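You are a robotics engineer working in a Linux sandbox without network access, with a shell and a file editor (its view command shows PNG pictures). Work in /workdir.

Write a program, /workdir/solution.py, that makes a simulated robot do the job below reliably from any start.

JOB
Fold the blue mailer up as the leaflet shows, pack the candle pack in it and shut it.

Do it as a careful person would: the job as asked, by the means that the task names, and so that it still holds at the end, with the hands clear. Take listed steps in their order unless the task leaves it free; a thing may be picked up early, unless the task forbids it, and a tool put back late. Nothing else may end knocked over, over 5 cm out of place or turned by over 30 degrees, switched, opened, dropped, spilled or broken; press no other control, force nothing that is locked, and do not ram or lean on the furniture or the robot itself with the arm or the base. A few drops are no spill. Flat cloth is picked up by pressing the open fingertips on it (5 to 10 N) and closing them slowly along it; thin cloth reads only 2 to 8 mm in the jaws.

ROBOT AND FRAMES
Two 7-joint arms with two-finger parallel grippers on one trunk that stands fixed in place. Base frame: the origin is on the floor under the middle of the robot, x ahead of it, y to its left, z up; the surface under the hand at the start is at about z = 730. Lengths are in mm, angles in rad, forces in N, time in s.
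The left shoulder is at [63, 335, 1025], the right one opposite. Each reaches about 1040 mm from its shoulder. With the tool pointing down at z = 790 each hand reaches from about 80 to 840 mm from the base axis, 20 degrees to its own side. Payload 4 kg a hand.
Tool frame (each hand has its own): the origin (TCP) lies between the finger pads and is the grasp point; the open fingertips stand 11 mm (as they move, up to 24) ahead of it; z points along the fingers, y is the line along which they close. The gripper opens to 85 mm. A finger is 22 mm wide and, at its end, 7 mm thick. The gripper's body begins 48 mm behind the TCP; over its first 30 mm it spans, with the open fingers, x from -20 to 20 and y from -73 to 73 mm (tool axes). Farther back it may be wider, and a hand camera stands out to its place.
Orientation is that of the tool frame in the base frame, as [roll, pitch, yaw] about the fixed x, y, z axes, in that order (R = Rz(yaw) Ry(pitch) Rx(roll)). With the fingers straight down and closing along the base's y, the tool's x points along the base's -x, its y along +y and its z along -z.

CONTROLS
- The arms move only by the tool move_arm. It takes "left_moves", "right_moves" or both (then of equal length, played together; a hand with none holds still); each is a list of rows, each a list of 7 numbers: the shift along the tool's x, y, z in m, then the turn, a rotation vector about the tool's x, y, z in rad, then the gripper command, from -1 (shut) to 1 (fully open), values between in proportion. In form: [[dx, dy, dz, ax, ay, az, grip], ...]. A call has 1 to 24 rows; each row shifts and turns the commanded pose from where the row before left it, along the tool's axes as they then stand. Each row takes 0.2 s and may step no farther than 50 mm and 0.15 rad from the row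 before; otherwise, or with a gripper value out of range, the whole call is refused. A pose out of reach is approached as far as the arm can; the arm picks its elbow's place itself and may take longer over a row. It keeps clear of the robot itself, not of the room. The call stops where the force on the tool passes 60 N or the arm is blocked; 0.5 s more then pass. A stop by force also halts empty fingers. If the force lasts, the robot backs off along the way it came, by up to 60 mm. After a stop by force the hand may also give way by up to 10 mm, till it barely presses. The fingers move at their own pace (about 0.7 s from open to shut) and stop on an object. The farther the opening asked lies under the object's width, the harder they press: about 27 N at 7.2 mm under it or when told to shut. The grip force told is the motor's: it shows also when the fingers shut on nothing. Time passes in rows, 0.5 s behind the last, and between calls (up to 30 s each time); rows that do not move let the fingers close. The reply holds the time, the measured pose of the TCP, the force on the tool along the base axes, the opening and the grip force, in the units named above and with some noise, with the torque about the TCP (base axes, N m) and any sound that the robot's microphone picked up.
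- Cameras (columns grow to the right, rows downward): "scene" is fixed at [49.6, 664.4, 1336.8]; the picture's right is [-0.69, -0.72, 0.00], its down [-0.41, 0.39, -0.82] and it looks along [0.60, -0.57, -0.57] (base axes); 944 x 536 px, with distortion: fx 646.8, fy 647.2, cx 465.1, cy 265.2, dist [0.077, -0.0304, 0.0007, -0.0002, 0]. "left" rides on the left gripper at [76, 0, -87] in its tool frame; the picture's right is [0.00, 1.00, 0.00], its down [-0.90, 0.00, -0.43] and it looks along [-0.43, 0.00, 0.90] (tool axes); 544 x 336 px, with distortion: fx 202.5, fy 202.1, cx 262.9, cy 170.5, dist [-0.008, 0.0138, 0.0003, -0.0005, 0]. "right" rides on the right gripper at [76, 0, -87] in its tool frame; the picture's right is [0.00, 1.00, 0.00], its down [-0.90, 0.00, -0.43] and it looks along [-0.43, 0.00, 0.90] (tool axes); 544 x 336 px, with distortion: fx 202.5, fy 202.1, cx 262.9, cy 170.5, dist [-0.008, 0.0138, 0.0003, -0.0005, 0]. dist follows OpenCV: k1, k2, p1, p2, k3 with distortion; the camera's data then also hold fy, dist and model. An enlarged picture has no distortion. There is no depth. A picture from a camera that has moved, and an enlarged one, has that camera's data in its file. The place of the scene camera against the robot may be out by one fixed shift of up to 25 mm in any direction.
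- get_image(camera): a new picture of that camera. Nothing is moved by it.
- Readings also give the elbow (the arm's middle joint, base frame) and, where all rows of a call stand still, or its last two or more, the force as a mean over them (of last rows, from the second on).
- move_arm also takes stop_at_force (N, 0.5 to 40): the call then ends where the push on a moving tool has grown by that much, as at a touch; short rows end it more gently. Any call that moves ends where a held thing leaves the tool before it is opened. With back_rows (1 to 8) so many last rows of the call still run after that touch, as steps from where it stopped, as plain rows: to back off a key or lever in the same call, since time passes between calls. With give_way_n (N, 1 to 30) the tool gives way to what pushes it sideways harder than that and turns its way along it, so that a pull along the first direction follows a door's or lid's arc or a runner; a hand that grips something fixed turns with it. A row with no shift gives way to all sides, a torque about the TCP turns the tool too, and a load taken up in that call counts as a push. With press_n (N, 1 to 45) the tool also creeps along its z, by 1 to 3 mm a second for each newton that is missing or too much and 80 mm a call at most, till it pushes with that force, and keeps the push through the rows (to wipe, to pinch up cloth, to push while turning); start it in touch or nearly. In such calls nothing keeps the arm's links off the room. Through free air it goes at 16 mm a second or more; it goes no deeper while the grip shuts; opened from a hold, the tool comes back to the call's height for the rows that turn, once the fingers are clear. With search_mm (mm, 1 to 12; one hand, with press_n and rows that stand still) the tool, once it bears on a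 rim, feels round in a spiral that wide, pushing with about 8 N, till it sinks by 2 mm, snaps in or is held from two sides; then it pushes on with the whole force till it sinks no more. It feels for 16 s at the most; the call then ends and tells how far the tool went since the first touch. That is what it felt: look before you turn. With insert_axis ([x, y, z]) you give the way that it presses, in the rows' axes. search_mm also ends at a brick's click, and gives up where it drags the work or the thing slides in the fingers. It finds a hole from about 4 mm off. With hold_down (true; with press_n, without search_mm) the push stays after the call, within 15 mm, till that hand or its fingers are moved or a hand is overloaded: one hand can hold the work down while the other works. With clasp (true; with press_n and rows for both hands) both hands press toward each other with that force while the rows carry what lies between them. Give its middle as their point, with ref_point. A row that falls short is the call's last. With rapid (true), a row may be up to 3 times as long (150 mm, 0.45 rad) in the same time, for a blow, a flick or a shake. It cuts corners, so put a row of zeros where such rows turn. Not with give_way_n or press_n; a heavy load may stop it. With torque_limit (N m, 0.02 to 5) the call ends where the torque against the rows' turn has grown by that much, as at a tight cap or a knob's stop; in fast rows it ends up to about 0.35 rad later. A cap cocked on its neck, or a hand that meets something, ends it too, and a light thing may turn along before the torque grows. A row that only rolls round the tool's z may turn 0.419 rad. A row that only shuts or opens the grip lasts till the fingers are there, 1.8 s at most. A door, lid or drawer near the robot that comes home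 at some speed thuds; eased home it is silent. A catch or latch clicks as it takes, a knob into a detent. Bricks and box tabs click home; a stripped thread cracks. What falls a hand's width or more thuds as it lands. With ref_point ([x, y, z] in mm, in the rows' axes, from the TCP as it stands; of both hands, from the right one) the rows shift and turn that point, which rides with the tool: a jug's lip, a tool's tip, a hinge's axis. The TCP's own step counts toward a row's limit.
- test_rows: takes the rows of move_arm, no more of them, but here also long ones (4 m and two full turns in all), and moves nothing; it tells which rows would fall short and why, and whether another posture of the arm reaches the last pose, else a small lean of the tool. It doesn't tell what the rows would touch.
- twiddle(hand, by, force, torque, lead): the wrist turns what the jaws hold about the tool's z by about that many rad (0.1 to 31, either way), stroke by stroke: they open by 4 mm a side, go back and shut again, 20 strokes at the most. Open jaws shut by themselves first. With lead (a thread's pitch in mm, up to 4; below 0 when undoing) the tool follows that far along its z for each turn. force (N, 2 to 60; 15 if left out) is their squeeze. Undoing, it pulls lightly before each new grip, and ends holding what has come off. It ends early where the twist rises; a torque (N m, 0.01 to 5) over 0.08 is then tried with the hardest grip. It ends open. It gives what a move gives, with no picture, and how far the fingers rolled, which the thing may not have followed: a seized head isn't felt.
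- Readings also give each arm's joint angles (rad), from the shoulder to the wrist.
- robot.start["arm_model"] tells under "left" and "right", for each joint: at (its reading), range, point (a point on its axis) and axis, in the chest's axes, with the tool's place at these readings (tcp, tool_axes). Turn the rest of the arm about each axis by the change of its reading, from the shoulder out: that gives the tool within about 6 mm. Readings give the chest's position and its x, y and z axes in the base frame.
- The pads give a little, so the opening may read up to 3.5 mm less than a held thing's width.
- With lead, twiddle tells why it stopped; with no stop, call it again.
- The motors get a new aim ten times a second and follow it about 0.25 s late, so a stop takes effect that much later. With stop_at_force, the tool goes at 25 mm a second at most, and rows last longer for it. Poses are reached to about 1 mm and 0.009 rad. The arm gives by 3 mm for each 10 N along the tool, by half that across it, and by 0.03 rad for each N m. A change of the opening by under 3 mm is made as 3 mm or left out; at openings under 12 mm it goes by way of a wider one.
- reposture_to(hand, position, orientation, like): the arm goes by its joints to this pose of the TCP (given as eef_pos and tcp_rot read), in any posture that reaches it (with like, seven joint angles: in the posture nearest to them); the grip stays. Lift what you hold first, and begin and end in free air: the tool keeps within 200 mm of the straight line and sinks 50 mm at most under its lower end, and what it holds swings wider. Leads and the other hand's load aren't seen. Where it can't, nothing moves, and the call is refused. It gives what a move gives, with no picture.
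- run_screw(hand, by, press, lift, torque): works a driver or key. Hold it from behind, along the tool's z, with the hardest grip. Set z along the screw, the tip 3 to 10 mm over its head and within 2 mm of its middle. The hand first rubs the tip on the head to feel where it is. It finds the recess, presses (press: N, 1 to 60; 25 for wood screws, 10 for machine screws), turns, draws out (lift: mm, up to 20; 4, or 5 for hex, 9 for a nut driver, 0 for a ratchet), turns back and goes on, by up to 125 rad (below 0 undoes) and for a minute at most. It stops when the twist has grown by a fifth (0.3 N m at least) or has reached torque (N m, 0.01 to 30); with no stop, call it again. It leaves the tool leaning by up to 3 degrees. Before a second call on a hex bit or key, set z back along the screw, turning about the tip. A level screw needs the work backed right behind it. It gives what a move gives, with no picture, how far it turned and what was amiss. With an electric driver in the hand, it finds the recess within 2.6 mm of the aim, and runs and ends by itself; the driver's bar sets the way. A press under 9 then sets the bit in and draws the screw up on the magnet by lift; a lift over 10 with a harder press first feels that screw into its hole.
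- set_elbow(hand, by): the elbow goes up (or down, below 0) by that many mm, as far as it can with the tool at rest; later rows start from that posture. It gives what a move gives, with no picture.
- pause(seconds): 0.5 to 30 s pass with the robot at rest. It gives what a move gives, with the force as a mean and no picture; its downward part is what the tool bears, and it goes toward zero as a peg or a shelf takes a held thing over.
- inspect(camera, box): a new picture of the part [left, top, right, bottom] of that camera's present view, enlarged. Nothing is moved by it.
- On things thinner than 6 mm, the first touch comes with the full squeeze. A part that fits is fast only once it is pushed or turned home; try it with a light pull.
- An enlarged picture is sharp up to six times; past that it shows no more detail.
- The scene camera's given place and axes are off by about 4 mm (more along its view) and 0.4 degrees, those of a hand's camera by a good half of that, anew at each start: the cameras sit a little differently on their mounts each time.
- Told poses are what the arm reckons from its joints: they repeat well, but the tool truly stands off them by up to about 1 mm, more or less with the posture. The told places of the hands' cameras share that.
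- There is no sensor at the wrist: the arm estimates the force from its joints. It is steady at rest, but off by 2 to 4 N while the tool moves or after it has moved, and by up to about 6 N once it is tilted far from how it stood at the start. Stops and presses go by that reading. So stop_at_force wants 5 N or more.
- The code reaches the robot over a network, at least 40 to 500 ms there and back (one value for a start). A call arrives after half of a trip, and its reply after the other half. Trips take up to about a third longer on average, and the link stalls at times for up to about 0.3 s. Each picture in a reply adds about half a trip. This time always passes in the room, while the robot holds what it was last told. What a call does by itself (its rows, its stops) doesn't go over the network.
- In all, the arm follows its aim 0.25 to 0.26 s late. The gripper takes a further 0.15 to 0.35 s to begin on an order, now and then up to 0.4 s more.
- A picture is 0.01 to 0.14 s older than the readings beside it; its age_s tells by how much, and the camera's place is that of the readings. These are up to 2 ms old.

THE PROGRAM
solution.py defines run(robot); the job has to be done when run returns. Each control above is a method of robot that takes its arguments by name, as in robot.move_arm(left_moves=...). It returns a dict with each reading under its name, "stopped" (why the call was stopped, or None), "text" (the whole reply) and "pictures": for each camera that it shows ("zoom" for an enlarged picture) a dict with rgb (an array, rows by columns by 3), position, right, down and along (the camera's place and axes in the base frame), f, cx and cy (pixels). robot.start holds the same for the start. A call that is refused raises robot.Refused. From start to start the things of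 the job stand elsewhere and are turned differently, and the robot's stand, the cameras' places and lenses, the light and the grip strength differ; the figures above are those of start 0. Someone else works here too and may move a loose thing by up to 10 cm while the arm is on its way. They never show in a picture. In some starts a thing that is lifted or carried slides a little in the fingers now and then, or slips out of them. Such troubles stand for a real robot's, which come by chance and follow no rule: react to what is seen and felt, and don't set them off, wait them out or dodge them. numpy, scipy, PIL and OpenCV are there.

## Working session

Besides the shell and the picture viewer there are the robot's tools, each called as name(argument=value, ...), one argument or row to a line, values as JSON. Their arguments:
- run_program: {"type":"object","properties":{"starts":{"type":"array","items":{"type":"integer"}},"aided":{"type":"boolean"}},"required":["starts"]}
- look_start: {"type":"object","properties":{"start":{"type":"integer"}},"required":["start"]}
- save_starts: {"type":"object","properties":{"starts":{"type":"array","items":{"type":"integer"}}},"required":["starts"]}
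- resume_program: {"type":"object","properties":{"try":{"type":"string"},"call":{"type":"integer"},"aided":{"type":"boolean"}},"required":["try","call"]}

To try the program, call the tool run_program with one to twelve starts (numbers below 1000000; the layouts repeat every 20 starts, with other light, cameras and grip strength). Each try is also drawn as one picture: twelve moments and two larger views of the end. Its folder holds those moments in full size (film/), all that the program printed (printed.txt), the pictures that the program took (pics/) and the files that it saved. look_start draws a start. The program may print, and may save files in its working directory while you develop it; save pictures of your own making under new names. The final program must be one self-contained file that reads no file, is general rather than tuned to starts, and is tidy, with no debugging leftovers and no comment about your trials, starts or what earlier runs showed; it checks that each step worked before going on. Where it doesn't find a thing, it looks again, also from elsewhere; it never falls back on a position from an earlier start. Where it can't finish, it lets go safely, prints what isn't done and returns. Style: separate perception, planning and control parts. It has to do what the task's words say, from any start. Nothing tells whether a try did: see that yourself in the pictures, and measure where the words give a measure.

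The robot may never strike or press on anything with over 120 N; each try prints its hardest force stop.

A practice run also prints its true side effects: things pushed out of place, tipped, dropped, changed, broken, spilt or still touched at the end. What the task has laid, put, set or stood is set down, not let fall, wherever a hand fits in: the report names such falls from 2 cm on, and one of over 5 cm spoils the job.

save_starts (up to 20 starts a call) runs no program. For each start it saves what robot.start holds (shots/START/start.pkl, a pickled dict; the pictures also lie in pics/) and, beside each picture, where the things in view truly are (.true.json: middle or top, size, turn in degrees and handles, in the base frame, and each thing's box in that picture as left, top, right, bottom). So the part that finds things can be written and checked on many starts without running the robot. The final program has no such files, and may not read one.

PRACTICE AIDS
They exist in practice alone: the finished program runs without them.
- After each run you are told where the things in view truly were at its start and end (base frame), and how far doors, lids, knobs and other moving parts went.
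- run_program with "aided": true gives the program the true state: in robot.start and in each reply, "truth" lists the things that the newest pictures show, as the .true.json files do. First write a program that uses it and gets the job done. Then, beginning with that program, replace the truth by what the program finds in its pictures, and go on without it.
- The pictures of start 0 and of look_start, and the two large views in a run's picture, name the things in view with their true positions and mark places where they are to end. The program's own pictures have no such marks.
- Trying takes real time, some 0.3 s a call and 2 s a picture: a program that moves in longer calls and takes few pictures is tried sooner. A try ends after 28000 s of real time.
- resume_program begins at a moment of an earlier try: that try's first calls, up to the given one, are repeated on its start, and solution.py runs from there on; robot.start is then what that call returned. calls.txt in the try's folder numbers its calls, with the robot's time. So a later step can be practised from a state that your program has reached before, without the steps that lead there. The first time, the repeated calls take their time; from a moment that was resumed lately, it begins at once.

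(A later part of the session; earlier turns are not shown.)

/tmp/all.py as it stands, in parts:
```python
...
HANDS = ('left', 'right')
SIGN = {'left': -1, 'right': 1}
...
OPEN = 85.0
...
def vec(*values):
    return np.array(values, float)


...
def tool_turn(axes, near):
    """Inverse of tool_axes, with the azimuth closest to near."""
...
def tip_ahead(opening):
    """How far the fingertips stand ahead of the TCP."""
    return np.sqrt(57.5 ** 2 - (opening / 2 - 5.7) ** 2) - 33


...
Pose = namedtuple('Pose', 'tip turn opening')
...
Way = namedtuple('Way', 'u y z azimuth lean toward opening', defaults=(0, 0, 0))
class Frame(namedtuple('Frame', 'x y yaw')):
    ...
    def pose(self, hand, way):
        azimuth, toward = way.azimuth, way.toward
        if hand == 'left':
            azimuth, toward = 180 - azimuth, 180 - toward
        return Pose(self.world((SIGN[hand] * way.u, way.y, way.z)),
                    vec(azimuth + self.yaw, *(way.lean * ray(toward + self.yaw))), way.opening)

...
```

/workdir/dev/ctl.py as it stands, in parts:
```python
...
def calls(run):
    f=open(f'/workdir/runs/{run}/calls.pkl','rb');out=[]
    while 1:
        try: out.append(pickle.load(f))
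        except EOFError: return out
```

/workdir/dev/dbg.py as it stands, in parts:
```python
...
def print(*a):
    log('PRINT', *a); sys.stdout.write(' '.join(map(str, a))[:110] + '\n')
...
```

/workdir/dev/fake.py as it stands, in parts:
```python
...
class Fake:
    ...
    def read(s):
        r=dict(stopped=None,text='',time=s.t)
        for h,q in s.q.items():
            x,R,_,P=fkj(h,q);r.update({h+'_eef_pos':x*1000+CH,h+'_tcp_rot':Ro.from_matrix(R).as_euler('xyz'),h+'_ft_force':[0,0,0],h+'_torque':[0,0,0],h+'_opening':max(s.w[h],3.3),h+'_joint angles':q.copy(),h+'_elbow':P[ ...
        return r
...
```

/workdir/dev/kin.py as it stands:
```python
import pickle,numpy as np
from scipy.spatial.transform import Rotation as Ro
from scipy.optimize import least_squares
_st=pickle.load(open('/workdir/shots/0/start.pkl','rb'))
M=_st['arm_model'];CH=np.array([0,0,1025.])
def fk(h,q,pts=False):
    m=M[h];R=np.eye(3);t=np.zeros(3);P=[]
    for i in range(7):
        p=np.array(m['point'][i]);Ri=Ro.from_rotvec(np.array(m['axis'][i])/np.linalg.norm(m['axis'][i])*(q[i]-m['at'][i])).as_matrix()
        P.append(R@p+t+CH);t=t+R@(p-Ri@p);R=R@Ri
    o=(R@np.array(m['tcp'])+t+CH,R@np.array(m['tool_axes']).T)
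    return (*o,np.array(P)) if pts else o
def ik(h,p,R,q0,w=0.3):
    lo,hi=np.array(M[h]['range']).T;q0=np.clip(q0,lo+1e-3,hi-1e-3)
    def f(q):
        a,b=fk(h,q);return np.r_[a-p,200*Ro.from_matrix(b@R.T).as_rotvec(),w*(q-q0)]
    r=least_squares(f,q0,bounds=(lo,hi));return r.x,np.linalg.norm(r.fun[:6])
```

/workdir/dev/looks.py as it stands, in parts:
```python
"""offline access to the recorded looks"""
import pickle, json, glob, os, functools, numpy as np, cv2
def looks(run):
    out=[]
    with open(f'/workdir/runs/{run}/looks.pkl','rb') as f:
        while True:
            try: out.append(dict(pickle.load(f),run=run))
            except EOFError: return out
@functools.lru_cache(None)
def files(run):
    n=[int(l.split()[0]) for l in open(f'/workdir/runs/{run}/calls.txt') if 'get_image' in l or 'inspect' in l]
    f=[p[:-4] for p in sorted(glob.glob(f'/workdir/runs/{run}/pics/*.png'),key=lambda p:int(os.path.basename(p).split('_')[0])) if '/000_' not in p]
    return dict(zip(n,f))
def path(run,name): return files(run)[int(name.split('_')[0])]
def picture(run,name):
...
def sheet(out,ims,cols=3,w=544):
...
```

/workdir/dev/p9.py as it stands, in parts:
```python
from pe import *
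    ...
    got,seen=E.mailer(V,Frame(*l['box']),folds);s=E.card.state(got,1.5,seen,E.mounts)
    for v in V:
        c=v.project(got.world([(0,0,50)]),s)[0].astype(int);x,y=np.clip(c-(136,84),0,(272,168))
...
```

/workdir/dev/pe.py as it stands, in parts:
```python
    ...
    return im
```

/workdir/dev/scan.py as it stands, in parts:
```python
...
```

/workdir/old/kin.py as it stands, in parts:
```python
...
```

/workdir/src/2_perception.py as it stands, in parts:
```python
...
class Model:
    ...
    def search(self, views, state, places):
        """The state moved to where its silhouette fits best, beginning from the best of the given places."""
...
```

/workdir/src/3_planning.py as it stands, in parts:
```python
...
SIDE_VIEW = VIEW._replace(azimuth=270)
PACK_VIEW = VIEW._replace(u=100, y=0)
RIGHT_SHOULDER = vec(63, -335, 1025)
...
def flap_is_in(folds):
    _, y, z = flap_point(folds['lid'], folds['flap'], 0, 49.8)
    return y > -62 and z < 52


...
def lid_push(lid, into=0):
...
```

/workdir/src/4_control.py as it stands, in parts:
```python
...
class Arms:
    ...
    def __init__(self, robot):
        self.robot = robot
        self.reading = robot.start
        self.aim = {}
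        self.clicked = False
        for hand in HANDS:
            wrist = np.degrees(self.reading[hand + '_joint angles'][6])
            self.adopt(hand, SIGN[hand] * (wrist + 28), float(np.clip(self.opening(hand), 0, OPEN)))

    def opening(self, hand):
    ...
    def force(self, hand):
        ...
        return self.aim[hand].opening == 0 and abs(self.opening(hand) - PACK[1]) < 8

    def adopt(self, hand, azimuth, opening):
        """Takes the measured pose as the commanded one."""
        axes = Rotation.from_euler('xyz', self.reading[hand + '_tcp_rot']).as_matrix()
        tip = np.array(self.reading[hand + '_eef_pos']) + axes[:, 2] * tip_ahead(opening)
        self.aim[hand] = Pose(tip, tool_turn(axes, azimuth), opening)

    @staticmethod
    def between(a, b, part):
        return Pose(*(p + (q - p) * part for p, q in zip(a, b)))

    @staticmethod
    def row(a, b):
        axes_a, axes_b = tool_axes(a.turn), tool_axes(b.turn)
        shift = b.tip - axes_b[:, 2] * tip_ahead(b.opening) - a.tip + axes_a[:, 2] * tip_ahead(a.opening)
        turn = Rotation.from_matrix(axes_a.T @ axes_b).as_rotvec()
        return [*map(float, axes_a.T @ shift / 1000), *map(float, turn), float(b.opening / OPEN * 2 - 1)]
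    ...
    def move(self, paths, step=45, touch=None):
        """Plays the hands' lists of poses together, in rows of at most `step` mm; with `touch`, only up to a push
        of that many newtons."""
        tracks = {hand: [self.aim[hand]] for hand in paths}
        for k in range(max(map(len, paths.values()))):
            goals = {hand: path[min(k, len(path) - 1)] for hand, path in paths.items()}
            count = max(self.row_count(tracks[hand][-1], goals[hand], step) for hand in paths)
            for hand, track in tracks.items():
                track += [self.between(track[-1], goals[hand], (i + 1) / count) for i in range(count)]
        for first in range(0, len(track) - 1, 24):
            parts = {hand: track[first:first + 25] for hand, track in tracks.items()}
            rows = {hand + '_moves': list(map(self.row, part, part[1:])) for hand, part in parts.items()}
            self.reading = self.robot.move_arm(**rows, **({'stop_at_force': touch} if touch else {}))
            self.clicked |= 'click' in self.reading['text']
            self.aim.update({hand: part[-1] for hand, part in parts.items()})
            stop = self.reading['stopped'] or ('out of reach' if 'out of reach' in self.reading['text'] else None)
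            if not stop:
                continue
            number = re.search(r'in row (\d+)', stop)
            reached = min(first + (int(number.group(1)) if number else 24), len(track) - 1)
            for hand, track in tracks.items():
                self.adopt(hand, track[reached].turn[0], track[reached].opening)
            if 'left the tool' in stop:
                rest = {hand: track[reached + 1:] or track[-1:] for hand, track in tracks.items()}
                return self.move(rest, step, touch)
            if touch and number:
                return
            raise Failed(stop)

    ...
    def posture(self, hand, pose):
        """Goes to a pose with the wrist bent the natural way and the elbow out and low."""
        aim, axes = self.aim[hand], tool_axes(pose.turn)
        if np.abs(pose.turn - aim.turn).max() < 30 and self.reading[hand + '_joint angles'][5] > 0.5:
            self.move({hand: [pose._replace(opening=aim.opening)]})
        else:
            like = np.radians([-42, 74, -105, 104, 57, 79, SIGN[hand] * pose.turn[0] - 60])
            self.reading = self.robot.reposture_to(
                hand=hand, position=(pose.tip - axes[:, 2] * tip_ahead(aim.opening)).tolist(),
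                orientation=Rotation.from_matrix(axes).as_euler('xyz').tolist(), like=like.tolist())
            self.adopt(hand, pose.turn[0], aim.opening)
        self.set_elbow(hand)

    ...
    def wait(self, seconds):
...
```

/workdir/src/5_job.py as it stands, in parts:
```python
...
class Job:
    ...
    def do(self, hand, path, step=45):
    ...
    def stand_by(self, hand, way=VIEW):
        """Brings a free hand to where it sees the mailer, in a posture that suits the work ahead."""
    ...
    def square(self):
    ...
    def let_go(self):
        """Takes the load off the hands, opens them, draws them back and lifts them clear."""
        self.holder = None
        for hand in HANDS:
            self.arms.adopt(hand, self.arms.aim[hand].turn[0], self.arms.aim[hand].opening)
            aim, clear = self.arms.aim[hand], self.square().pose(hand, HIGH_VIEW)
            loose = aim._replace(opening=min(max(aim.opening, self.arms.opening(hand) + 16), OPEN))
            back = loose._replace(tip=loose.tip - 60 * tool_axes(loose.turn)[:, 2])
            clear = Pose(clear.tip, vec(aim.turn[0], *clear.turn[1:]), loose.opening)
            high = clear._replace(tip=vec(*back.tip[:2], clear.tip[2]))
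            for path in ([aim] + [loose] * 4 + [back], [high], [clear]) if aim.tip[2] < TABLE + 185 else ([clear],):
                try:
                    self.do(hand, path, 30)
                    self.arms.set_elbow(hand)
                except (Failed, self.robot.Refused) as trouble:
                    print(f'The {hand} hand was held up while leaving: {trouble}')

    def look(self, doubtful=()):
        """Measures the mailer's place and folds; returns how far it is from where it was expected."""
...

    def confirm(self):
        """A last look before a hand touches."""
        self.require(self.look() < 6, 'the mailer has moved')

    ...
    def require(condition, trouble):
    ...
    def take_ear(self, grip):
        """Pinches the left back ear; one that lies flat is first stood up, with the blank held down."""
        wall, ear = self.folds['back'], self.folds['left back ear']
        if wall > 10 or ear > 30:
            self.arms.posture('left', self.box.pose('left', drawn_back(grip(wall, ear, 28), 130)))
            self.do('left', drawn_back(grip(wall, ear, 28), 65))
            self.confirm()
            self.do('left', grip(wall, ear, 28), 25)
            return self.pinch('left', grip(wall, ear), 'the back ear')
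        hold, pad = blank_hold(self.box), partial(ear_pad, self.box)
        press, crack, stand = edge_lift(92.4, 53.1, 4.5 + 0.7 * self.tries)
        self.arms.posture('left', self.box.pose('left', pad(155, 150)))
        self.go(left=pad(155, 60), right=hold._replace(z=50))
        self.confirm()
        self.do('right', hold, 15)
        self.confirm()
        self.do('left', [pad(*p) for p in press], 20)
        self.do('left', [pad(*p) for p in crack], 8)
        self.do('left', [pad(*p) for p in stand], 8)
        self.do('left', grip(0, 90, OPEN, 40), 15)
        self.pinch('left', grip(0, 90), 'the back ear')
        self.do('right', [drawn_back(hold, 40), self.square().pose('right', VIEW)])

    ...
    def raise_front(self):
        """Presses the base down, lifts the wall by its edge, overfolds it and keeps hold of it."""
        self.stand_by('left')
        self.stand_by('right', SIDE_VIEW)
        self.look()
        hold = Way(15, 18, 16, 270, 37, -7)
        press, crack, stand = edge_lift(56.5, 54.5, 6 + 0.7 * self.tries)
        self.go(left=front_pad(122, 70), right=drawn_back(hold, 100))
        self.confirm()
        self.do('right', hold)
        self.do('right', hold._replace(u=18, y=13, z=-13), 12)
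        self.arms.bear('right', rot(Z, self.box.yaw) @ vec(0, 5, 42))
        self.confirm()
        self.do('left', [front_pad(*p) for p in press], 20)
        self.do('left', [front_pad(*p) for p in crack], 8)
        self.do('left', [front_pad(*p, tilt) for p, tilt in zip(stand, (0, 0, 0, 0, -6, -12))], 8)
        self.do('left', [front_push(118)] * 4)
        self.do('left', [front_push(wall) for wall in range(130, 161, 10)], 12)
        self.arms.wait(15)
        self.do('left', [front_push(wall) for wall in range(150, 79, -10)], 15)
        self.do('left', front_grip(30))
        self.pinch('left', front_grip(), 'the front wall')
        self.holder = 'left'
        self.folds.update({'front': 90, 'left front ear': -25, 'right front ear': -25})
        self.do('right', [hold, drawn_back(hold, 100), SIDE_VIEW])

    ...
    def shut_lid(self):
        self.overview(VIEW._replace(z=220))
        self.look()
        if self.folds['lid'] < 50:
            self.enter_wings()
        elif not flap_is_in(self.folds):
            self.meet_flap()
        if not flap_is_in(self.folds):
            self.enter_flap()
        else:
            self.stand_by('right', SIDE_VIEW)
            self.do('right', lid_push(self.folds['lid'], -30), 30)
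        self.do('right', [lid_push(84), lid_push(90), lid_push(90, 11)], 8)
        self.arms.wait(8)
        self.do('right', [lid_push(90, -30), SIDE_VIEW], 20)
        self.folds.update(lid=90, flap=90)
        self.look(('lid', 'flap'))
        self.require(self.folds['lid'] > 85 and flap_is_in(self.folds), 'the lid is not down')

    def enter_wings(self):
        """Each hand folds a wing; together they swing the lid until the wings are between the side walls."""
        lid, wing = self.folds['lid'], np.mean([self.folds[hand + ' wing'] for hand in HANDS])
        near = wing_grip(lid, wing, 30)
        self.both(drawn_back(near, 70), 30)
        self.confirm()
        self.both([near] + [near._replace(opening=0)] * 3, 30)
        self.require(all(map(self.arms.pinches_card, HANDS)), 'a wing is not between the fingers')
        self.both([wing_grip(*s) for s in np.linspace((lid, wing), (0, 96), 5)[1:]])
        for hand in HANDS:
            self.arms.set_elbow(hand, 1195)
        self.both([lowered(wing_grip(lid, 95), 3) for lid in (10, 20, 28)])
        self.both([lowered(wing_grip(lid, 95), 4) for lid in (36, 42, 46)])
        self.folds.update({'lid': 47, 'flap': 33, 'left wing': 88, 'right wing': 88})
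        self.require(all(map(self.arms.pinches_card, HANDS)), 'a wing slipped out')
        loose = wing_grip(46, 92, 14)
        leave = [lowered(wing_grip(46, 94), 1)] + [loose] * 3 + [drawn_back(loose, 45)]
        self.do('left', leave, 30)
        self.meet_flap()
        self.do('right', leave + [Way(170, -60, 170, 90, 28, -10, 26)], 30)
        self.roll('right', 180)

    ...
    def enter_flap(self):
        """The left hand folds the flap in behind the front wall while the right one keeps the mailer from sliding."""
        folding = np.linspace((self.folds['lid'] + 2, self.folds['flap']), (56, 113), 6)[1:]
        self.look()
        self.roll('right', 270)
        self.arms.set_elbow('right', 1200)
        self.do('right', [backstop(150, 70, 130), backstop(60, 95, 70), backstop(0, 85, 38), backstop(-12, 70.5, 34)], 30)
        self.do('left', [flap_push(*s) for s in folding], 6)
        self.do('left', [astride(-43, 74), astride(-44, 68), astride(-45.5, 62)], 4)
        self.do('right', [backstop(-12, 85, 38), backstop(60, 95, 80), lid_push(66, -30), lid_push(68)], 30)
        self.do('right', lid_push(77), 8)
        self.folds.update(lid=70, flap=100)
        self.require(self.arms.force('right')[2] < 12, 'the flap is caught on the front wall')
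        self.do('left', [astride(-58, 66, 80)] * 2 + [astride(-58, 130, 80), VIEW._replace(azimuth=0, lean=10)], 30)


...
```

```bash
cd /workdir/dev && python3 - <<'EOF'
import sys; sys.path.insert(0,'.')
from looks import *
for r in ('044_start227','044_start205','044_start204'):
    L=looks(r); print(r,[(i,l['at']) for i,l in enumerate(L) if l['at'].startswith('shut')])
EOF
grep -h "stopped in\|held up\|REFUSED\|out of reach" ../runs/044_*/log.txt | sed 's/ q\[[^]]*\]//g' | cut -c1-330; sed 's/ q\[[^]]*\]//g' ../runs/044_start206/log.txt | grep -B12 -A12 "mailer has moved" | cut -c1-200
```

```text
044_start227 [(40, 'shut_lid:1277'), (43, 'shut_lid:1291')]
044_start205 [(41, 'shut_lid:1277'), (44, 'shut_lid:1291'), (46, 'shut_lid:1277'), (47, 'shut_lid:1291'), (49, 'shut_lid:1277'), (50, 'shut_lid:1291')]
044_start204 [(44, 'shut_lid:1277'), (47, 'shut_lid:1291'), (49, 'shut_lid:1277'), (51, 'shut_lid:1291'), (53, 'shut_lid:1277'), (54, 'shut_lid:1291'), (56, 'shut_lid:1277'), (57, 'shut_lid:1291')]
[245] put_pack:1225  t=506 R(-0,-7,31) F(-1,1,-2) w54.9 stopped in row 6 (right hand): the force on the tool changed by as much as was asked; the commanded pose now lies on the row's line, as far along as the tool got -> bm=(-2,0,1|-0,0) cp=(0,-7,24|-0,7)
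[234] put_pack:1225  t=414 R(-1,-5,28) F(0,-1,-1) w54.8 stopped in row 6 (right hand): the force on the tool changed by as much as was asked; the commanded pose now lies on the row's line, as far along as the tool got -> cp=(-1,-5,24|180,7)
[245] tuck_side:1207  t=514 R(95,0,10) F(-3,-2,1) w9.1 stopped in row 3 (right hand): the held thing left the tool; the commanded pose is now the measured one -> bm=(1,-1,2|-0,0) bw=88 rbe=90 riw=107 row=90 rwt=74
[276] put_pack:1225  t=570 R(-1,-6,29) F(-1,-2,-1) w55.2 stopped in row 6 (right hand): the force on the tool changed by as much as was asked; the commanded pose now lies on the row's line, as far along as the tool got -> cp=(-1,-6,24|-0,7)
[334] enter_flap:1331  t=674 R(56,-11,98) F(-3,-1,2) stopped in row 10 (left hand): the held thing left the tool; the commanded pose is now the measured one -> cp=(-1,-6,21|-1,0) lid=62 tf=117
[233] put_pack:1225  t=449 R(1,-4,27) F(-1,-1,-2) w54.7 stopped in row 6 (right hand): the force on the tool changed by as much as was asked; the commanded pose now lies on the row's line, as far along as the tool got -> cp=(0,-3,24|-1,7)
[216] tuck_side:1207  t=413 R(90,0,12) F(4,-2,-1) w14.0 stopped in row 3 (right hand): the held thing left the tool; the commanded pose is now the measured one -> rfe=90 riw=103 rwt=71
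[240] put_pack:1225  t=451 R(-1,-7,29) F(0,0,-2) w54.7 stopped in row 6 (right hand): the force on the tool changed by as much as was asked; the commanded pose now lies on the row's line, as far along as the tool got -> cp=(-1,-7,24|180,7)
[207] tuck_side:1207  t=407 R(93,1,11) F(-0,-2,-0) w9.2 stopped in row 3 (right hand): the held thing left the tool; the commanded pose is now the measured one -> bm=(0,1,2|1,0) rfe=90 riw=109 row=90 rwt=71
[231] put_pack:1225  t=447 R(-1,-7,29) F(1,-1,-1) w54.8 stopped in row 6 (right hand): the force on the tool changed by as much as was asked; the commanded pose now lies on the row's line, as far along as the tool got -> cp=(-1,-7,24|-0,7)
   look raise_back:1094 [487.   97.2 -90.7] moved [3.7 8.7 4.5] q0.86 4.1s back=89 lbe=5 rbe=-16 err[-0.   0.3  0.1] 
[63] raise_front:1099  t=168 L(209,-33,189) F(1,1,-1) 
[64] raise_front:1099 set_ t=169 L(208,-33,188) F(1,0,-0) 
[65] raise_front:1100 repo t=175 R(211,-27,190) F(-2,-3,2) 
   look raise_front:1101 [487.3  97.  -90.7] moved [0.2 0.3 0. ] q0.90 0.3s err[0.1 0.6 0.1] 
[68] raise_front:1104  t=178 L(47,-79,71) F(1,1,1) w85.0 R(75,10,95) F(-1,-0,1) 
   look raise_front:1105 [487.4  96.9 -90.8] moved [ 0.1  0.1 -0. ] q0.76 0.2s err[0.2 0.8 0.1] 
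[71] raise_front:1106  t=181 R(15,18,15) F(-2,-3,2) -> bm=(-7,-2,1|1,0) bw=85
[72] raise_front:1107  t=182 R(16,17,4) F(-0,-3,27) 
[73] raise_front:1108  t=184 R(16,17,5) F(2,-1,41) 
[74] raise_front:1108  t=185 R(16,17,5) F(1,1,42) 
   look raise_front:1109 [486.5 105.  -90.1] moved [-8.1 -1.1  0.6] q0.77 0.2s err[-1.3  0.2 -0.1] 
PRINT Could not raise the front wall: the mailer has moved
[77] let_go:933  t=189 L(40,-80,130) F(1,0,0) w85.0 
[78] let_go:934 set_ t=191 L(39,-81,131) F(2,0,0) w85.0 
[79] let_go:933  t=193 L(40,-80,240) F(1,-1,-2) w85.0 
[80] let_go:934 set_ t=194 L(40,-80,240) F(-1,0,-1) w85.0 
[81] let_go:933  t=196 L(210,-30,240) F(-1,-1,0) w85.0 
[82] let_go:934 set_ t=198 L(210,-30,240) F(-0,-0,-1) w85.0 
[83] let_go:933  t=205 R(63,3,25) F(-1,-3,1) w16.0 -> bm=(12,-10,1|0,0) low=0
[84] let_go:934 set_ t=207 R(63,3,25) F(-1,-2,2) w16.0 
[85] let_go:933  t=210 R(59,8,213) F(-1,-2,1) w16.0 -> lwt=0
[86] let_go:934 set_ t=212 R(58,8,213) F(-0,-1,1) w16.0 
[87] let_go:933  t=214 R(208,-33,219) F(-1,-3,0) w16.0 
[88] find_mailer:948  t=216 L(209,-30,240) F(1,-0,-0) w85.0 
```

```bash
cd /workdir/dev && python3 p9.py 044_start205,44,lid=83,flap=90 044_start227,43,lid=91,flap=88
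```

```text
(no output)
```

View /tmp/a.jpg

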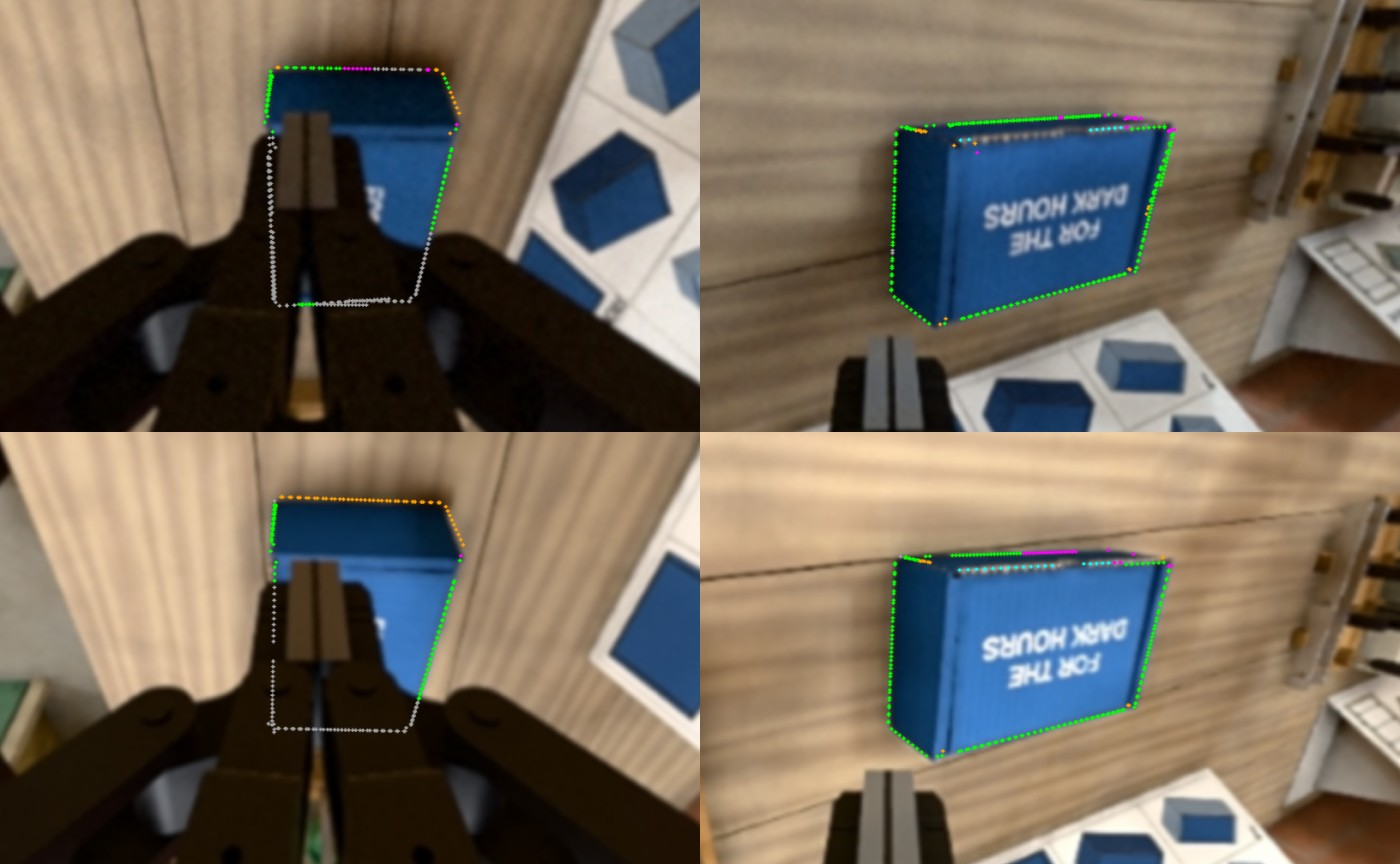

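```bash
cd /workdir && python3 - <<'EOF'
import sys; sys.path.insert(0,'dev')
from ctl import *
import glob,os
for d in sorted(glob.glob('runs/04[234]_*')):
    run=os.path.basename(d);P=[];B=[]
    for n,(name,kw,r) in enumerate(calls(run),1):
        for t in r.get('truth',[]):
            if t['name']=='candle pack' and t['centre'][2]<750: P.append((n,*t['centre'][:2],t['yaw']))
    if P:
        P=np.array(P);d=np.abs(P[:,1:]-P[0,1:]);print(run,len(P),d.max(0),P[np.argmax(d.sum(1)>3),0])
EOF
python3 - <<'EOF'
import sys; sys.path.insert(0,'/workdir/dev')
from ctl import *
for n,(name,kw,r) in enumerate(calls('044_start227'),1):
    if n in(207,231): print(r['text'][:300], r['stopped'],list(r))
EOF
grep -h "shut_lid:1287\|enter_flap:133[02]" runs/044_*/log.txt | sed 's/ q\[[^]]*\]//g' | cut -c1-150
```

```text
042_start200 7 [0. 0. 0.] 1.0
042_start201 7 [0. 0. 0.] 1.0
042_start202 7 [0. 0. 0.] 1.0
042_start203 7 [0. 0. 0.] 1.0
042_start207 7 [0. 0. 0.] 1.0
042_start208 7 [0. 0. 0.] 1.0
042_start212 7 [0. 0. 0.] 1.0
042_start214 7 [0. 0. 0.] 1.0
042_start218 7 [0. 0. 0.] 1.0
042_start219 7 [0. 0. 0.] 1.0
043_start200 254 [5. 3. 1.] 106.0
043_start201 209 [0. 0. 0.] 1.0
043_start202 257 [0. 1. 0.] 1.0
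043_start203 225 [0. 3. 0.] 1.0
043_start207 266 [1. 0. 0.] 1.0
043_start212 283 [0. 1. 0.] 1.0
043_start218 283 [2. 0. 0.] 1.0
043_start219 247 [0. 1. 0.] 1.0
044_start204 238 [0. 1. 0.] 1.0
044_start205 227 [0. 0. 0.] 1.0
044_start206 269 [1. 1. 0.] 1.0
044_start209 226 [1. 0. 0.] 1.0
044_start221 233 [1. 1. 0.] 1.0
044_start227 224 [1. 0. 0.] 1.0
time: 407.3
left_eef_pos: [437.5, 238.2, 790.0]
left_tcp_rot: [-3.135, -0.504, -1.494]
left_ft_force: [-1.6, -0.4, 4.4]
left_mean force: [-0.07, -4.15, 18.05]
left_torque: [0.31, -0.09, 0.21]
left_opening: 2.9
left_gripper_force: 26.5
left_joint angles: [-0.939, 1.485, -1.574, 2.094, 1.316, 1.058, 0 stopped in row 3 (right hand): the held thing left the tool; the commanded pose is now the measured one ['stopped', 'text', 'time', 'left_eef_pos', 'left_tcp_rot', 'left_ft_force', 'left_mean force', 'left_torque', 'left_opening', 'left_gripper_force', 'left_joint angles', 'left_elbow', 'right_eef_pos', 'right_tcp_rot', 'right_ft_force', 'right_mean force', 'right_torque', 'right_opening', 'right_gripper_force', 'right_joint angles', 'right_elbow', "right joints allow a turn about the tool's z of", 'chest position', 'chest axes', 'stopped in row 3 (right hand)', 'truth']
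time: 446.7
left_eef_pos: [473.8, 399.2, 946.6]
left_tcp_rot: [-3.136, -0.537, -1.571]
left_ft_force: [-0.5, -1.1, 3.1]
left_torque: [0.5, 0.05, 0.0]
left_opening: 0.0
left_gripper_force: 25.1
left_joint angles: [-1.15, 1.368, -1.881, 1.616, 0.892, 1.567, 0.97]
left_elbow: [214.8, 711.0, 1115.1]
rig stopped in row 6 (right hand): the force on the tool changed by as much as was asked; the commanded pose now lies on the row's line, as far along as the tool got ['stopped', 'text', 'time', 'left_eef_pos', 'left_tcp_rot', 'left_ft_force', 'left_torque', 'left_opening', 'left_gripper_force', 'left_joint angles', 'left_elbow', 'right_eef_pos', 'right_tcp_rot', 'right_ft_force', 'right_torque', 'right_opening', 'right_gripper_force', 'right_joint angles', 'right_elbow', "right joints allow a turn about the tool's z of", 'chest position', 'chest axes', 'stopped in row 6 (right hand)', 'truth']
[296] enter_flap:1330  t=595 L(7,-9,76) F(-0,2,15) w69.3 -> lid=62 tf=119
[298] enter_flap:1332  t=598 R(56,-15,86) F(0,5,11) -> bm=(1,1,1|-0,0) lid=69 tf=113
[300] shut_lid:1287  t=604 R(56,-20,56) F(1,0,11) -> cp=(2,-4,21|-1,0) fw=89 lid=91 llw=89 rlw=89 tf=88
[326] enter_flap:1330  t=675 L(7,-16,68) F(-1,-7,2) w66.9 -> bm=(2,1,9|-1,8) cp=(3,0,29|-1,8) fw=90 lid=92
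[328] enter_flap:1332  t=679 R(56,-18,81) F(-2,3,1) 
[330] shut_lid:1287  t=684 R(55,-21,56) F(0,1,11) 
[351] shut_lid:1287  t=744 R(55,-21,56) F(2,-3,10) 
[370] shut_lid:1287  t=790 R(55,-21,56) F(3,-1,9) 
[286] enter_flap:1330  t=490 L(8,-10,75) F(-1,1,14) w69.6 -> lid=66 tf=115
[288] enter_flap:1332  t=493 R(55,-15,83) F(2,4,7) -> lid=71 tf=110
[290] shut_lid:1287  t=498 R(55,-19,56) F(4,-1,12) -> fw=89 lid=91 llw=89 rlw=89 tf=88
[311] shut_lid:1287  t=554 R(55,-19,57) F(2,1,10) 
[329] shut_lid:1287  t=596 R(54,-21,56) F(2,-2,10) 
[333] enter_flap:1330  t=670 L(8,-7,82) F(0,-0,13) w67.5 -> lid=53 tf=120
[336] enter_flap:1332  t=676 R(55,-14,87) F(-2,1,12) -> bm=(-1,2,1|-2,0) cp=(-1,-5,21|-2,0) lid=69 tf=113
[338] shut_lid:1287  t=682 R(55,-20,56) F(-0,-4,13) -> fw=89 lid=91 llw=89 rlw=89 tf=88
[358] shut_lid:1287  t=742 R(56,-21,56) F(-0,-4,10) 
[376] shut_lid:1287  t=792 R(56,-20,56) F(-0,-5,10) 
[395] shut_lid:1287  t=842 R(55,-20,56) F(-1,-6,10) 
[285] enter_flap:1330  t=532 L(8,-10,75) F(1,-1,13) w69.7 -> lid=64 tf=115
[287] enter_flap:1332  t=536 R(55,-15,84) F(-0,1,3) -> bm=(0,1,1|-0,0) lid=71 tf=110
[289] shut_lid:1287  t=541 R(55,-20,56) F(-0,-4,6) -> bm=(0,1,1|-0,0) fw=89 lid=91 llw=89 rlw=89 tf=88
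[309] shut_lid:1287  t=596 R(55,-20,56) F(1,-2,8) -> lid=92
[330] shut_lid:1287  t=644 R(55,-20,56) F(0,-4,6) 
[291] enter_flap:1330  t=530 L(6,-9,82) F(2,0,10) w69.2 -> lid=55 llw=88 rlw=88 tf=115
[293] enter_flap:1332  t=534 R(56,-14,84) F(-1,4,7) -> bm=(0,3,1|-1,0) cp=(1,-1,21|180,0) lid=70 tf=107
[295] shut_lid:1287  t=539 R(56,-20,55) F(0,-3,11) -> fw=89 lid=91 llw=89 rlw=89 tf=88
[316] shut_lid:1287  t=596 R(55,-20,56) F(1,-1,6) 
[335] shut_lid:1287  t=642 R(56,-20,55) F(2,-2,11) -> lid=92
[353] shut_lid:1287  t=686 R(56,-20,56) F(1,-2,8) 
[282] enter_flap:1330  t=531 L(7,-8,83) F(-1,0,12) w65.5 -> lid=55 llw=88 rlw=88 tf=118
[284] enter_flap:1332  t=535 R(55,-14,86) F(-2,3,9) -> bm=(-1,4,1|-2,0) cp=(0,-2,21|-1,0) lid=69 tf=108
[286] shut_lid:1287  t=541 R(55,-20,56) F(2,-2,10) -> fw=89 lid=91 llw=89 rlw=89 tf=88
```

```bash
cd /workdir
cat > /tmp/ed.py <<'EOF'
class Ed:
    def __init__(s,p): s.p='/workdir/'+p; s.s=open(s.p).read()
    def rep(s,a,b):
        assert s.s.count(a)==1,(s.s.count(a),a)
        s.s=s.s.replace(a,b); return s
    def between(s,a,b,new):
        i=s.s.index(a);j=s.s.index(b,i);s.s=s.s[:i]+new+s.s[j:];return s
    def save(s): open(s.p,'w').write(s.s)
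EOF
cp /tmp/ed.py dev/ed.py; cd dev; python3 - <<'EOF'
from ed import Ed
e=Ed('src/4_control.py')
e.between("    def adopt(","    @staticmethod\n    def between",'''    def measured(self, hand, azimuth, opening):
        axes = Rotation.from_euler('xyz', self.reading[hand + '_tcp_rot']).as_matrix()
        tip = np.array(self.reading[hand + '_eef_pos']) + axes[:, 2] * tip_ahead(opening)
        return Pose(tip, tool_turn(axes, azimuth), opening)

    def actual(self, hand):
        """Where a hand is, as against where it was told to be."""
        return self.measured(hand, self.aim[hand].turn[0], self.aim[hand].opening)

''')
e.rep("self.adopt(hand, SIGN[hand] * (wrist + 28), float(np.clip(self.opening(hand), 0, OPEN)))","self.aim[hand] = self.measured(hand, SIGN[hand] * (wrist + 28), np.clip(self.opening(hand), 0, OPEN))")
e.between("            number = re.search","            if touch and number:",'''            number = re.search(r'in row (\\d+)', stop)
            reached = min(first + (int(number.group(1)) if number else 24), len(track) - 1)
            rest = {hand: tracks.get(hand, [self.aim[hand]]) for hand in HANDS}
            self.aim.update({hand: track[reached] for hand, track in tracks.items()})
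            self.aim = {hand: self.actual(hand) for hand in HANDS}
            if 'left the tool' in stop:
                return self.move({hand: track[reached + 1:] or track[-1:] for hand, track in rest.items()}, step, touch)
''')
e.rep("""            self.adopt(hand, pose.turn[0], aim.opening)
""","""            self.aim[hand] = self.measured(hand, pose.turn[0], aim.opening)
        if np.linalg.norm(self.actual(hand).tip - self.aim[hand].tip) > 4:
            self.aim[hand] = self.actual(hand)
""")
e.save()
e=Ed('src/3_planning.py')
e.rep("PACK_VIEW =","LOW_VIEW = Way(200, -10, 110, 270, 45, 0)\nPACK_VIEW =")
e.rep("return y > -62 and z < 52","return y > -69 and z < 52")
e.save()
e=Ed('src/5_job.py')
e.rep("""            self.arms.adopt(hand, self.arms.aim[hand].turn[0], self.arms.aim[hand].opening)
            aim, clear = self.arms.aim[hand], self.square()""","""            aim, clear = self.arms.actual(hand), self.square()""")
e.rep('''    def confirm(self):
        """A last look before a hand touches."""
        self.require(self.look() < 6,''','''    def confirm(self, within=6):
        """A last look before a hand touches."""
        self.require(self.look() < within,''')
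e.rep("""        self.do('right', hold, 15)
        self.confirm()""","""        self.do('right', hold, 15)
        self.confirm(15)""")
e.rep("""vec(0, 5, 42))
        self.confirm()""","""vec(0, 5, 42))
        self.confirm(15)""")
e.between("        self.arms.wait(8)","    def enter_wings","""        self.arms.wait(8)
        gap = self.arms.actual('right').tip[2] - self.box.pose('right', lid_push(90)).tip[2]
        self.do('right', [lid_push(90, -30), SIDE_VIEW], 20)
        self.stand_by('left', SIDE_VIEW)
        self.do('left', LOW_VIEW)
        self.folds.update(lid=90, flap=90)
        self.look(('lid', 'flap'))
        self.require(gap < 0 and self.folds['lid'] > 81 and flap_is_in(self.folds), 'the lid is not down')
        self.do('left', SIDE_VIEW)

""")
e.rep("force('right')[2] < 12","force('right')[2] < 16")
e.save()
EOF
python3 - <<'EOF'
from pe import *
print(lid_push(90),lid_push(90,11),lid_push(77),sep='\n')
EOF
grep -n "adopt" ../src/*.py; grep -h -A1 "look put_pack:1229" ../runs/044_*/log.txt | cut -c1-150;  grep -h "put_pack:1227" ../runs/044_*/log.txt | sed 's/ q\[[^]]*\]//g'| cut -c1-150; grep -h "enter_flap" ../runs/043_start207/log.txt | sed 's/ q\[[^]]*\]//g'| cut -c1-150
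```

```text
Way(u=np.float64(55.0), y=np.float64(-20.5), z=np.float64(62.46429595616365), azimuth=270, lean=28, toward=10, opening=0)
Way(u=np.float64(55.0), y=np.float64(-20.5), z=np.float64(51.46429595616365), azimuth=270, lean=28, toward=10, opening=0)
Way(u=np.float64(54.999999999999986), y=np.float64(-17.037692801608205), z=np.float64(80.48387754672265), azimuth=270, lean=28, toward=10, opening=0)
   look put_pack:1229 [515.6 101.3 -82.9] moved [-0.2  0.1  0. ] q0.85 0.2s err[1.2 0.8 0.4] 
   pack put_pack:1230 [512.5 101.2  96.8] clear err[ 0.5  0.2 -0.2]
--
   look put_pack:1229 [486.4  64.2 -97. ] moved [-0.3 -0.4 -0.2] q0.84 0.2s err[ 0.9  0.9 -0.2] 
   pack put_pack:1230 [483.4  63.5  82.4] clear err[-0.6 -0.5 -0.6]
--
   look put_pack:1229 [497.7 109.1 -92.7] moved [-0.1 -0.   0. ] q0.80 0.2s err[ 0.2  1.4 -0.1] 
   pack put_pack:1230 [493.3 109.1  87.5] clear err[ 1.3 -0.9  0.5]
--
   look put_pack:1229 [494.  180.9 -91.3] moved [-0.2  0.2  0. ] q0.86 0.2s err[0.7 1.4 0.2] 
   pack put_pack:1230 [490.1 181.6  88.4] clear err[ 0.1 -0.4 -0.6]
--
   look put_pack:1229 [490.8 128.  -92.9] moved [-0.1  0.1 -0. ] q0.84 0.2s err[0.3 1.4 0.5] 
   pack put_pack:1230 [487.8 127.9  87.2] clear err[ 1.8 -1.1  0.2]
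--
   look put_pack:1229 [506.2 176.1 -84.7] moved [-0.2  0.4  0.1] q0.82 0.3s err[ 2.6  0.7 -0.1] 
   pack put_pack:1230 [501.6 176.   95.2] clear err[ 0.6 -1.  -0.8]
[246] put_pack:1227  t=508 R(-1,-5,33) F(-0,1,0) w64.5 -> cp=(0,-4,21|-0,0)
[235] put_pack:1227  t=415 R(-0,-4,29) F(1,-0,0) w64.4 -> cp=(0,-3,21|180,0)
[277] put_pack:1227  t=572 R(-1,-6,31) F(-2,-3,1) w64.3 -> bm=(0,-2,1|-0,0) cp=(-1,-6,21|-0,0)
[234] put_pack:1227  t=451 R(0,-4,29) F(-1,-1,-1) w64.4 -> cp=(-1,-4,21|0,0)
[241] put_pack:1227  t=452 R(0,-5,31) F(1,0,0) w64.4 -> cp=(-1,-5,21|180,0)
[232] put_pack:1227  t=448 R(-1,-5,31) F(0,-0,-1) w64.3 -> bm=(-3,-1,1|-0,0) cp=(-2,-5,21|1,0)
[322] enter_flap:905  t=493 L(130,-70,196) F(-0,-1,-1) w28.3 -> llw=87
[323] enter_flap:906  t=496 L(8,-24,144) F(-1,-2,1) w69.9 -> tf=31
[324] enter_flap:907  t=500 R(170,-60,169) F(-2,-3,-0) w26.8 -> bm=(-1,2,1|0,0) cp=(-1,-4,21|-1,0) lid=44 rlw=87 tf=35
[325] enter_flap:908  t=502 R(170,-60,169) F(-1,-2,0) w26.8 -> tf=36
[328] enter_flap:909 get_ t=0 -> bm=(-1,1,1|0,0)
   look enter_flap:909 [566.4  87.  -90.2] [-1.   1.7] 0.1
[329] enter_flap:910  t=505 R(171,-61,169) F(-2,-2,0) w26.8 
[330] enter_flap:911 set_ t=507 R(172,-62,169) F(-1,0,1) w26.8 -> tf=37
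[331] enter_flap:912  t=510 R(-11,70,33) F(-1,-2,0) w26.8 -> cp=(0,-6,21|-1,0) lid=43 tf=38
[332] enter_flap:913  t=514 L(8,-14,87) F(1,-5,4) w71.2 -> bm=(0,2,1|-1,0) cp=(0,-4,21|-1,0) lid=53 llw=88 rlw=88 tf=101
[333] enter_flap:914  t=515 L(7,-13,77) F(0,-1,13) w74.5 -> lid=63 tf=103
[334] enter_flap:915  t=518 R(55,-11,95) F(-4,0,3) 
[335] enter_flap:916  t=519 R(55,-12,94) F(-0,4,19) -> fw=89 tf=102
[336] enter_flap:917  t=522 L(210,-30,192) F(1,-1,-0) -> fw=85 lid=64 tf=97
```

```bash
cd /workdir/dev && python3 - <<'EOF'
from ed import Ed
e=Ed('src/4_control.py')
e.rep('''        """Where a hand is, as against where it was told to be."""
        return self.measured(hand, self.aim[hand].turn[0], self.aim[hand].opening)
''','''        return self.measured(hand, self.aim[hand].turn[0], self.aim[hand].opening)

    def lag(self, hand):
        """How far a hand is from where it was told to be."""
        return np.linalg.norm(self.actual(hand).tip - self.aim[hand].tip)
''')
e.rep("if np.linalg.norm(self.actual(hand).tip - self.aim[hand].tip) > 4:","if self.lag(hand) > 4:")
e.save()
e=Ed('src/5_job.py')
e.rep("""        gap = self.arms.actual('right').tip[2] - self.box.pose('right', lid_push(90)).tip[2]
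""","""        self.require(self.arms.lag('right') < 9, 'the lid does not go down')
""")
e.rep("gap < 0 and self.folds['lid'] > 81 and flap_is_in(self.folds), 'the lid is not down'","self.folds['lid'] > 81 and flap_is_in(self.folds), 'the lid does not stay down'")
e.rep("self.arms.force('right')[2] < 16","self.arms.lag('right') < 11")
e.save()
EOF
cd .. && python3 dev/scan.py | grep -v "crease_flap\|elzR"; sed 's/ q\[[^]]*\]//g' runs/044_start204/log.txt | sed -n '/raise_back:1084/,/raise_front:1121/p' | cut -c1-170; grep -h "look " runs/044_*/log.txt | grep -o "q0\.[0-9]*" | sort | uniq -c | head -12
```

```text
survey:1041 l elhi 1:11 2:12 6:13 14:25
survey:1041 l q6+ 19:1
slide_blank:1057 l q6+ 3:4
slide_blank:1061 l q6+ 19:1
take_ear:1071 l leaf 18:13
take_ear:1073 l leaf 1:2 14:2 18:13
take_ear:1074 l leaf 1:2 14:2 18:13
raise_back:1092 l leaf 18:1
turn_ears:1141 l leaf 1:18 14:1
turn_ears:1141 l q6+ 8:0
turn_ears:1141 r leaf 14:1
turn_ears:1142 r leg 0:10 2:0 7:8
turn_ears:1142 l leaf 1:6
crease_side:1177 r leg 0:2
crease_side:1178 r leg 0:6 2:5
straighten_back:1200 l q4- 2:1
tuck_side:1209 r leg 0:0
bring_pack:1246 r leg 2:20 8:14 12:3 13:15
bring_pack:1251 r leg 2:20 8:14 12:3 13:15
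bring_pack:1251 r leaf 14:6
enter_wings:1323 l q4+ 7:3 9:3 11:0 13:0 16:3 18:1 19:3
meet_flap:1331 l q4+ 7:3 9:2 11:0 13:0 16:2 18:1 19:3
enter_flap:1340 r leg 0:5 7:5 12:4
enter_flap:1340 r leaf 1:10 14:10 18:10
enter_flap:1343 r leaf 1:10 14:10 18:10
t 512.3999999999997
postures 20.0 [ -44.   70. -102.   98.   51.   82.  -43.   29.] [ -79.   60. -118.   32.   34.   30. -174. -168.] [  8.  85. -57. 131.  91. 111.  41. 174.]
[56] raise_back:1084  t=112 L(104,56,31) F(-2,3,3) w3.3 -> bm=(1,1,1|1,0) bw=55
[57] raise_back:1085 set_ t=116 L(104,56,31) F(-1,1,4) w3.3 -> bm=(0,0,1|0,0)
[58] raise_back:1086  t=120 L(113,44,23) F(1,0,4) w3.3 -> bm=(0,2,2|0,0) bw=136 lbe=-17 lwt=1
[59] raise_back:1087  t=122 L(110,42,24) F(-1,3,7) w5.1 -> bm=(0,1,2|0,1) bw=145 lbe=-26
[60] raise_back:1090 paus t=153 -> bm=(0,-1,7|-1,3) bw=148 lbe=-31 lfe=3 low=3
[61] raise_back:1091  t=156 L(113,52,26) F(1,0,4) w3.3 -> bm=(5,11,7|6,3) bw=92 lbe=4 lfe=2 low=2 lwt=2
[62] raise_back:1092  t=158 L(113,52,24) F(-0,-0,0) w30.0 -> bm=(5,12,1|6,0) bw=88 lfe=1 low=1 lwt=1
[63] raise_back:1093  t=160 L(209,-31,189) F(-1,1,0) -> rbe=-15
   look raise_back:1094 [501.9  92.7 -83.7] moved [ 5.4 11.6  6.3] q0.90 4.1s back=88 lbe=4 rbe=-14 err[0.1 0.2 0. ] 
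[66] raise_front:1099  t=166 L(211,-8,189) F(-0,1,-0) 
[67] raise_front:1099 set_ t=167 L(211,-8,189) F(-1,1,1) 
[68] raise_front:1100 repo t=173 R(205,-52,190) F(-1,2,1) 
   look raise_front:1101 [502.2  92.8 -83.7] moved [-0.1  0.3  0. ] q0.89 0.3s err[0.  0.5 0. ] 
[71] raise_front:1104  t=177 L(48,-80,71) F(-1,0,0) w84.9 R(75,10,95) F(0,2,2) 
   look raise_front:1105 [501.9  93.1 -83.7] moved [-0.3 -0.4  0. ] q0.81 0.3s err[-0.4  0.   0.1] 
[74] raise_front:1106  t=180 R(16,17,17) F(0,2,1) -> bm=(0,0,1|1,0) bw=86
[75] raise_front:1107  t=181 R(16,15,4) F(-1,2,27) 
[76] raise_front:1108  t=182 R(16,15,4) F(3,1,40) 
[77] raise_front:1108  t=184 R(16,15,4) F(1,3,41) 
   look raise_front:1109 [501.8  94.  -83.6] moved [-0.9  0.   0.1] q0.60 0.2s err[-1.2 -0.1 -0.1] 
[80] raise_front:1110  t=186 L(47,-68,1) F(-1,-8,9) w85.0 -> bm=(1,0,1|-0,0)
[81] raise_front:1111  t=191 L(48,-73,2) F(1,-0,3) w85.0 -> bm=(1,1,1|-0,0) fw=10
[82] raise_front:1112  t=194 L(47,-21,41) F(-0,-4,2) w85.0 -> fw=82
[83] raise_front:1113  t=196 L(51,-26,42) F(-2,-5,1) w30.9 -> fw=112
[84] raise_front:1114  t=198 L(51,-8,29) F(3,-10,20) w32.1 -> fw=143 lfe=-16 low=0 rfe=-16
[85] raise_front:1115 paus t=213 -> fw=152 lfe=-50 rfe=-50
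[86] raise_front:1116  t=216 L(52,-51,45) F(0,2,2) w30.0 -> fw=91 lfe=-26 rfe=-26
[87] raise_front:1117  t=217 L(57,-57,38) F(-1,1,1) w30.0 
[88] raise_front:1118  t=219 L(57,-56,38) F(-1,4,1) w3.3 -> fw=89
[89] raise_front:1121  t=222 R(209,-29,190) F(-1,2,-1) -> bm=(0,1,2|1,0) bw=85 fw=90
      1 q0.58
      1 q0.60
      1 q0.61
      1 q0.62
      1 q0.64
      1 q0.66
      1 q0.67
      1 q0.68
      1 q0.70
      1 q0.72
      1 q0.73
      1 q0.74
```

```bash
cd /workdir/dev && grep "look " ../runs/044_*/log.txt | grep "q0\.[56]" | cut -c8-170; python3 - <<'EOF'
from looks import *
for r in ('044_start204','044_start221','044_start205'):
    L=looks(r); print(r,[(i,l['at']) for i,l in enumerate(L) if l['at'] in('raise_front:1109','roll_side:1160')])
EOF
```

```text
/044_start204/log.txt:   look raise_front:1109 [501.8  94.  -83.6] moved [-0.9  0.   0.1] q0.60 0.2s err[-1.2 -0.1 -0.1] 
/044_start205/log.txt:   look raise_front:1109 [475.8  65.6 -96.2] moved [-0.7 -0.1  0.1] q0.66 0.2s err[-0.5 -0.7 -0.4] 
/044_start206/log.txt:   look roll_side:1160 [494.9 108.6 -93.6] moved [-2.9  5.4  0.3] q0.68 0.8s err[-3.1  2.7  0. ] 
/044_start209/log.txt:   look raise_front:1109 [477.1 177.4 -90.7] moved [-1.   0.2 -0. ] q0.58 0.2s err[-1.7 -0.6 -0.1] 
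/044_start221/log.txt:   look raise_front:1109 [428.3 118.6 -90.7] moved [-1.2 -0.4  0. ] q0.62 0.2s err[-1.3 -0.9 -0.1] 
/044_start221/log.txt:   look roll_side:1160 [488.6 128.9 -94.1] moved [-2.1  3.4  0.2] q0.64 0.9s err[-3.9  2.  -0.1] 
/044_start227/log.txt:   look raise_front:1109 [493.6 171.5 -86.3] moved [ 1.1 -0.8 -0.1] q0.61 0.3s err[ 1.6 -2.  -0.2] 
/044_start227/log.txt:   look roll_side:1160 [504.  177.2 -85.5] moved [-2.   3.9  0.1] q0.67 0.3s err[-2.4  1.2 -0.2] 
044_start204 [(13, 'raise_front:1109'), (26, 'roll_side:1160'), (33, 'roll_side:1160')]
044_start221 [(12, 'raise_front:1109'), (25, 'roll_side:1160'), (31, 'roll_side:1160')]
044_start205 [(12, 'raise_front:1109'), (25, 'roll_side:1160'), (31, 'roll_side:1160')]
```

```bash
cd /workdir/dev && sed -i "s/^    for v in V:/    for v in V:\n        if os.environ.get('FULL'): ims+=[draw(E.card,v,s,2)];continue/" p9.py && FULL=1 python3 p9.py 044_start204,13 044_start221,12
```

```text
(no output)
```

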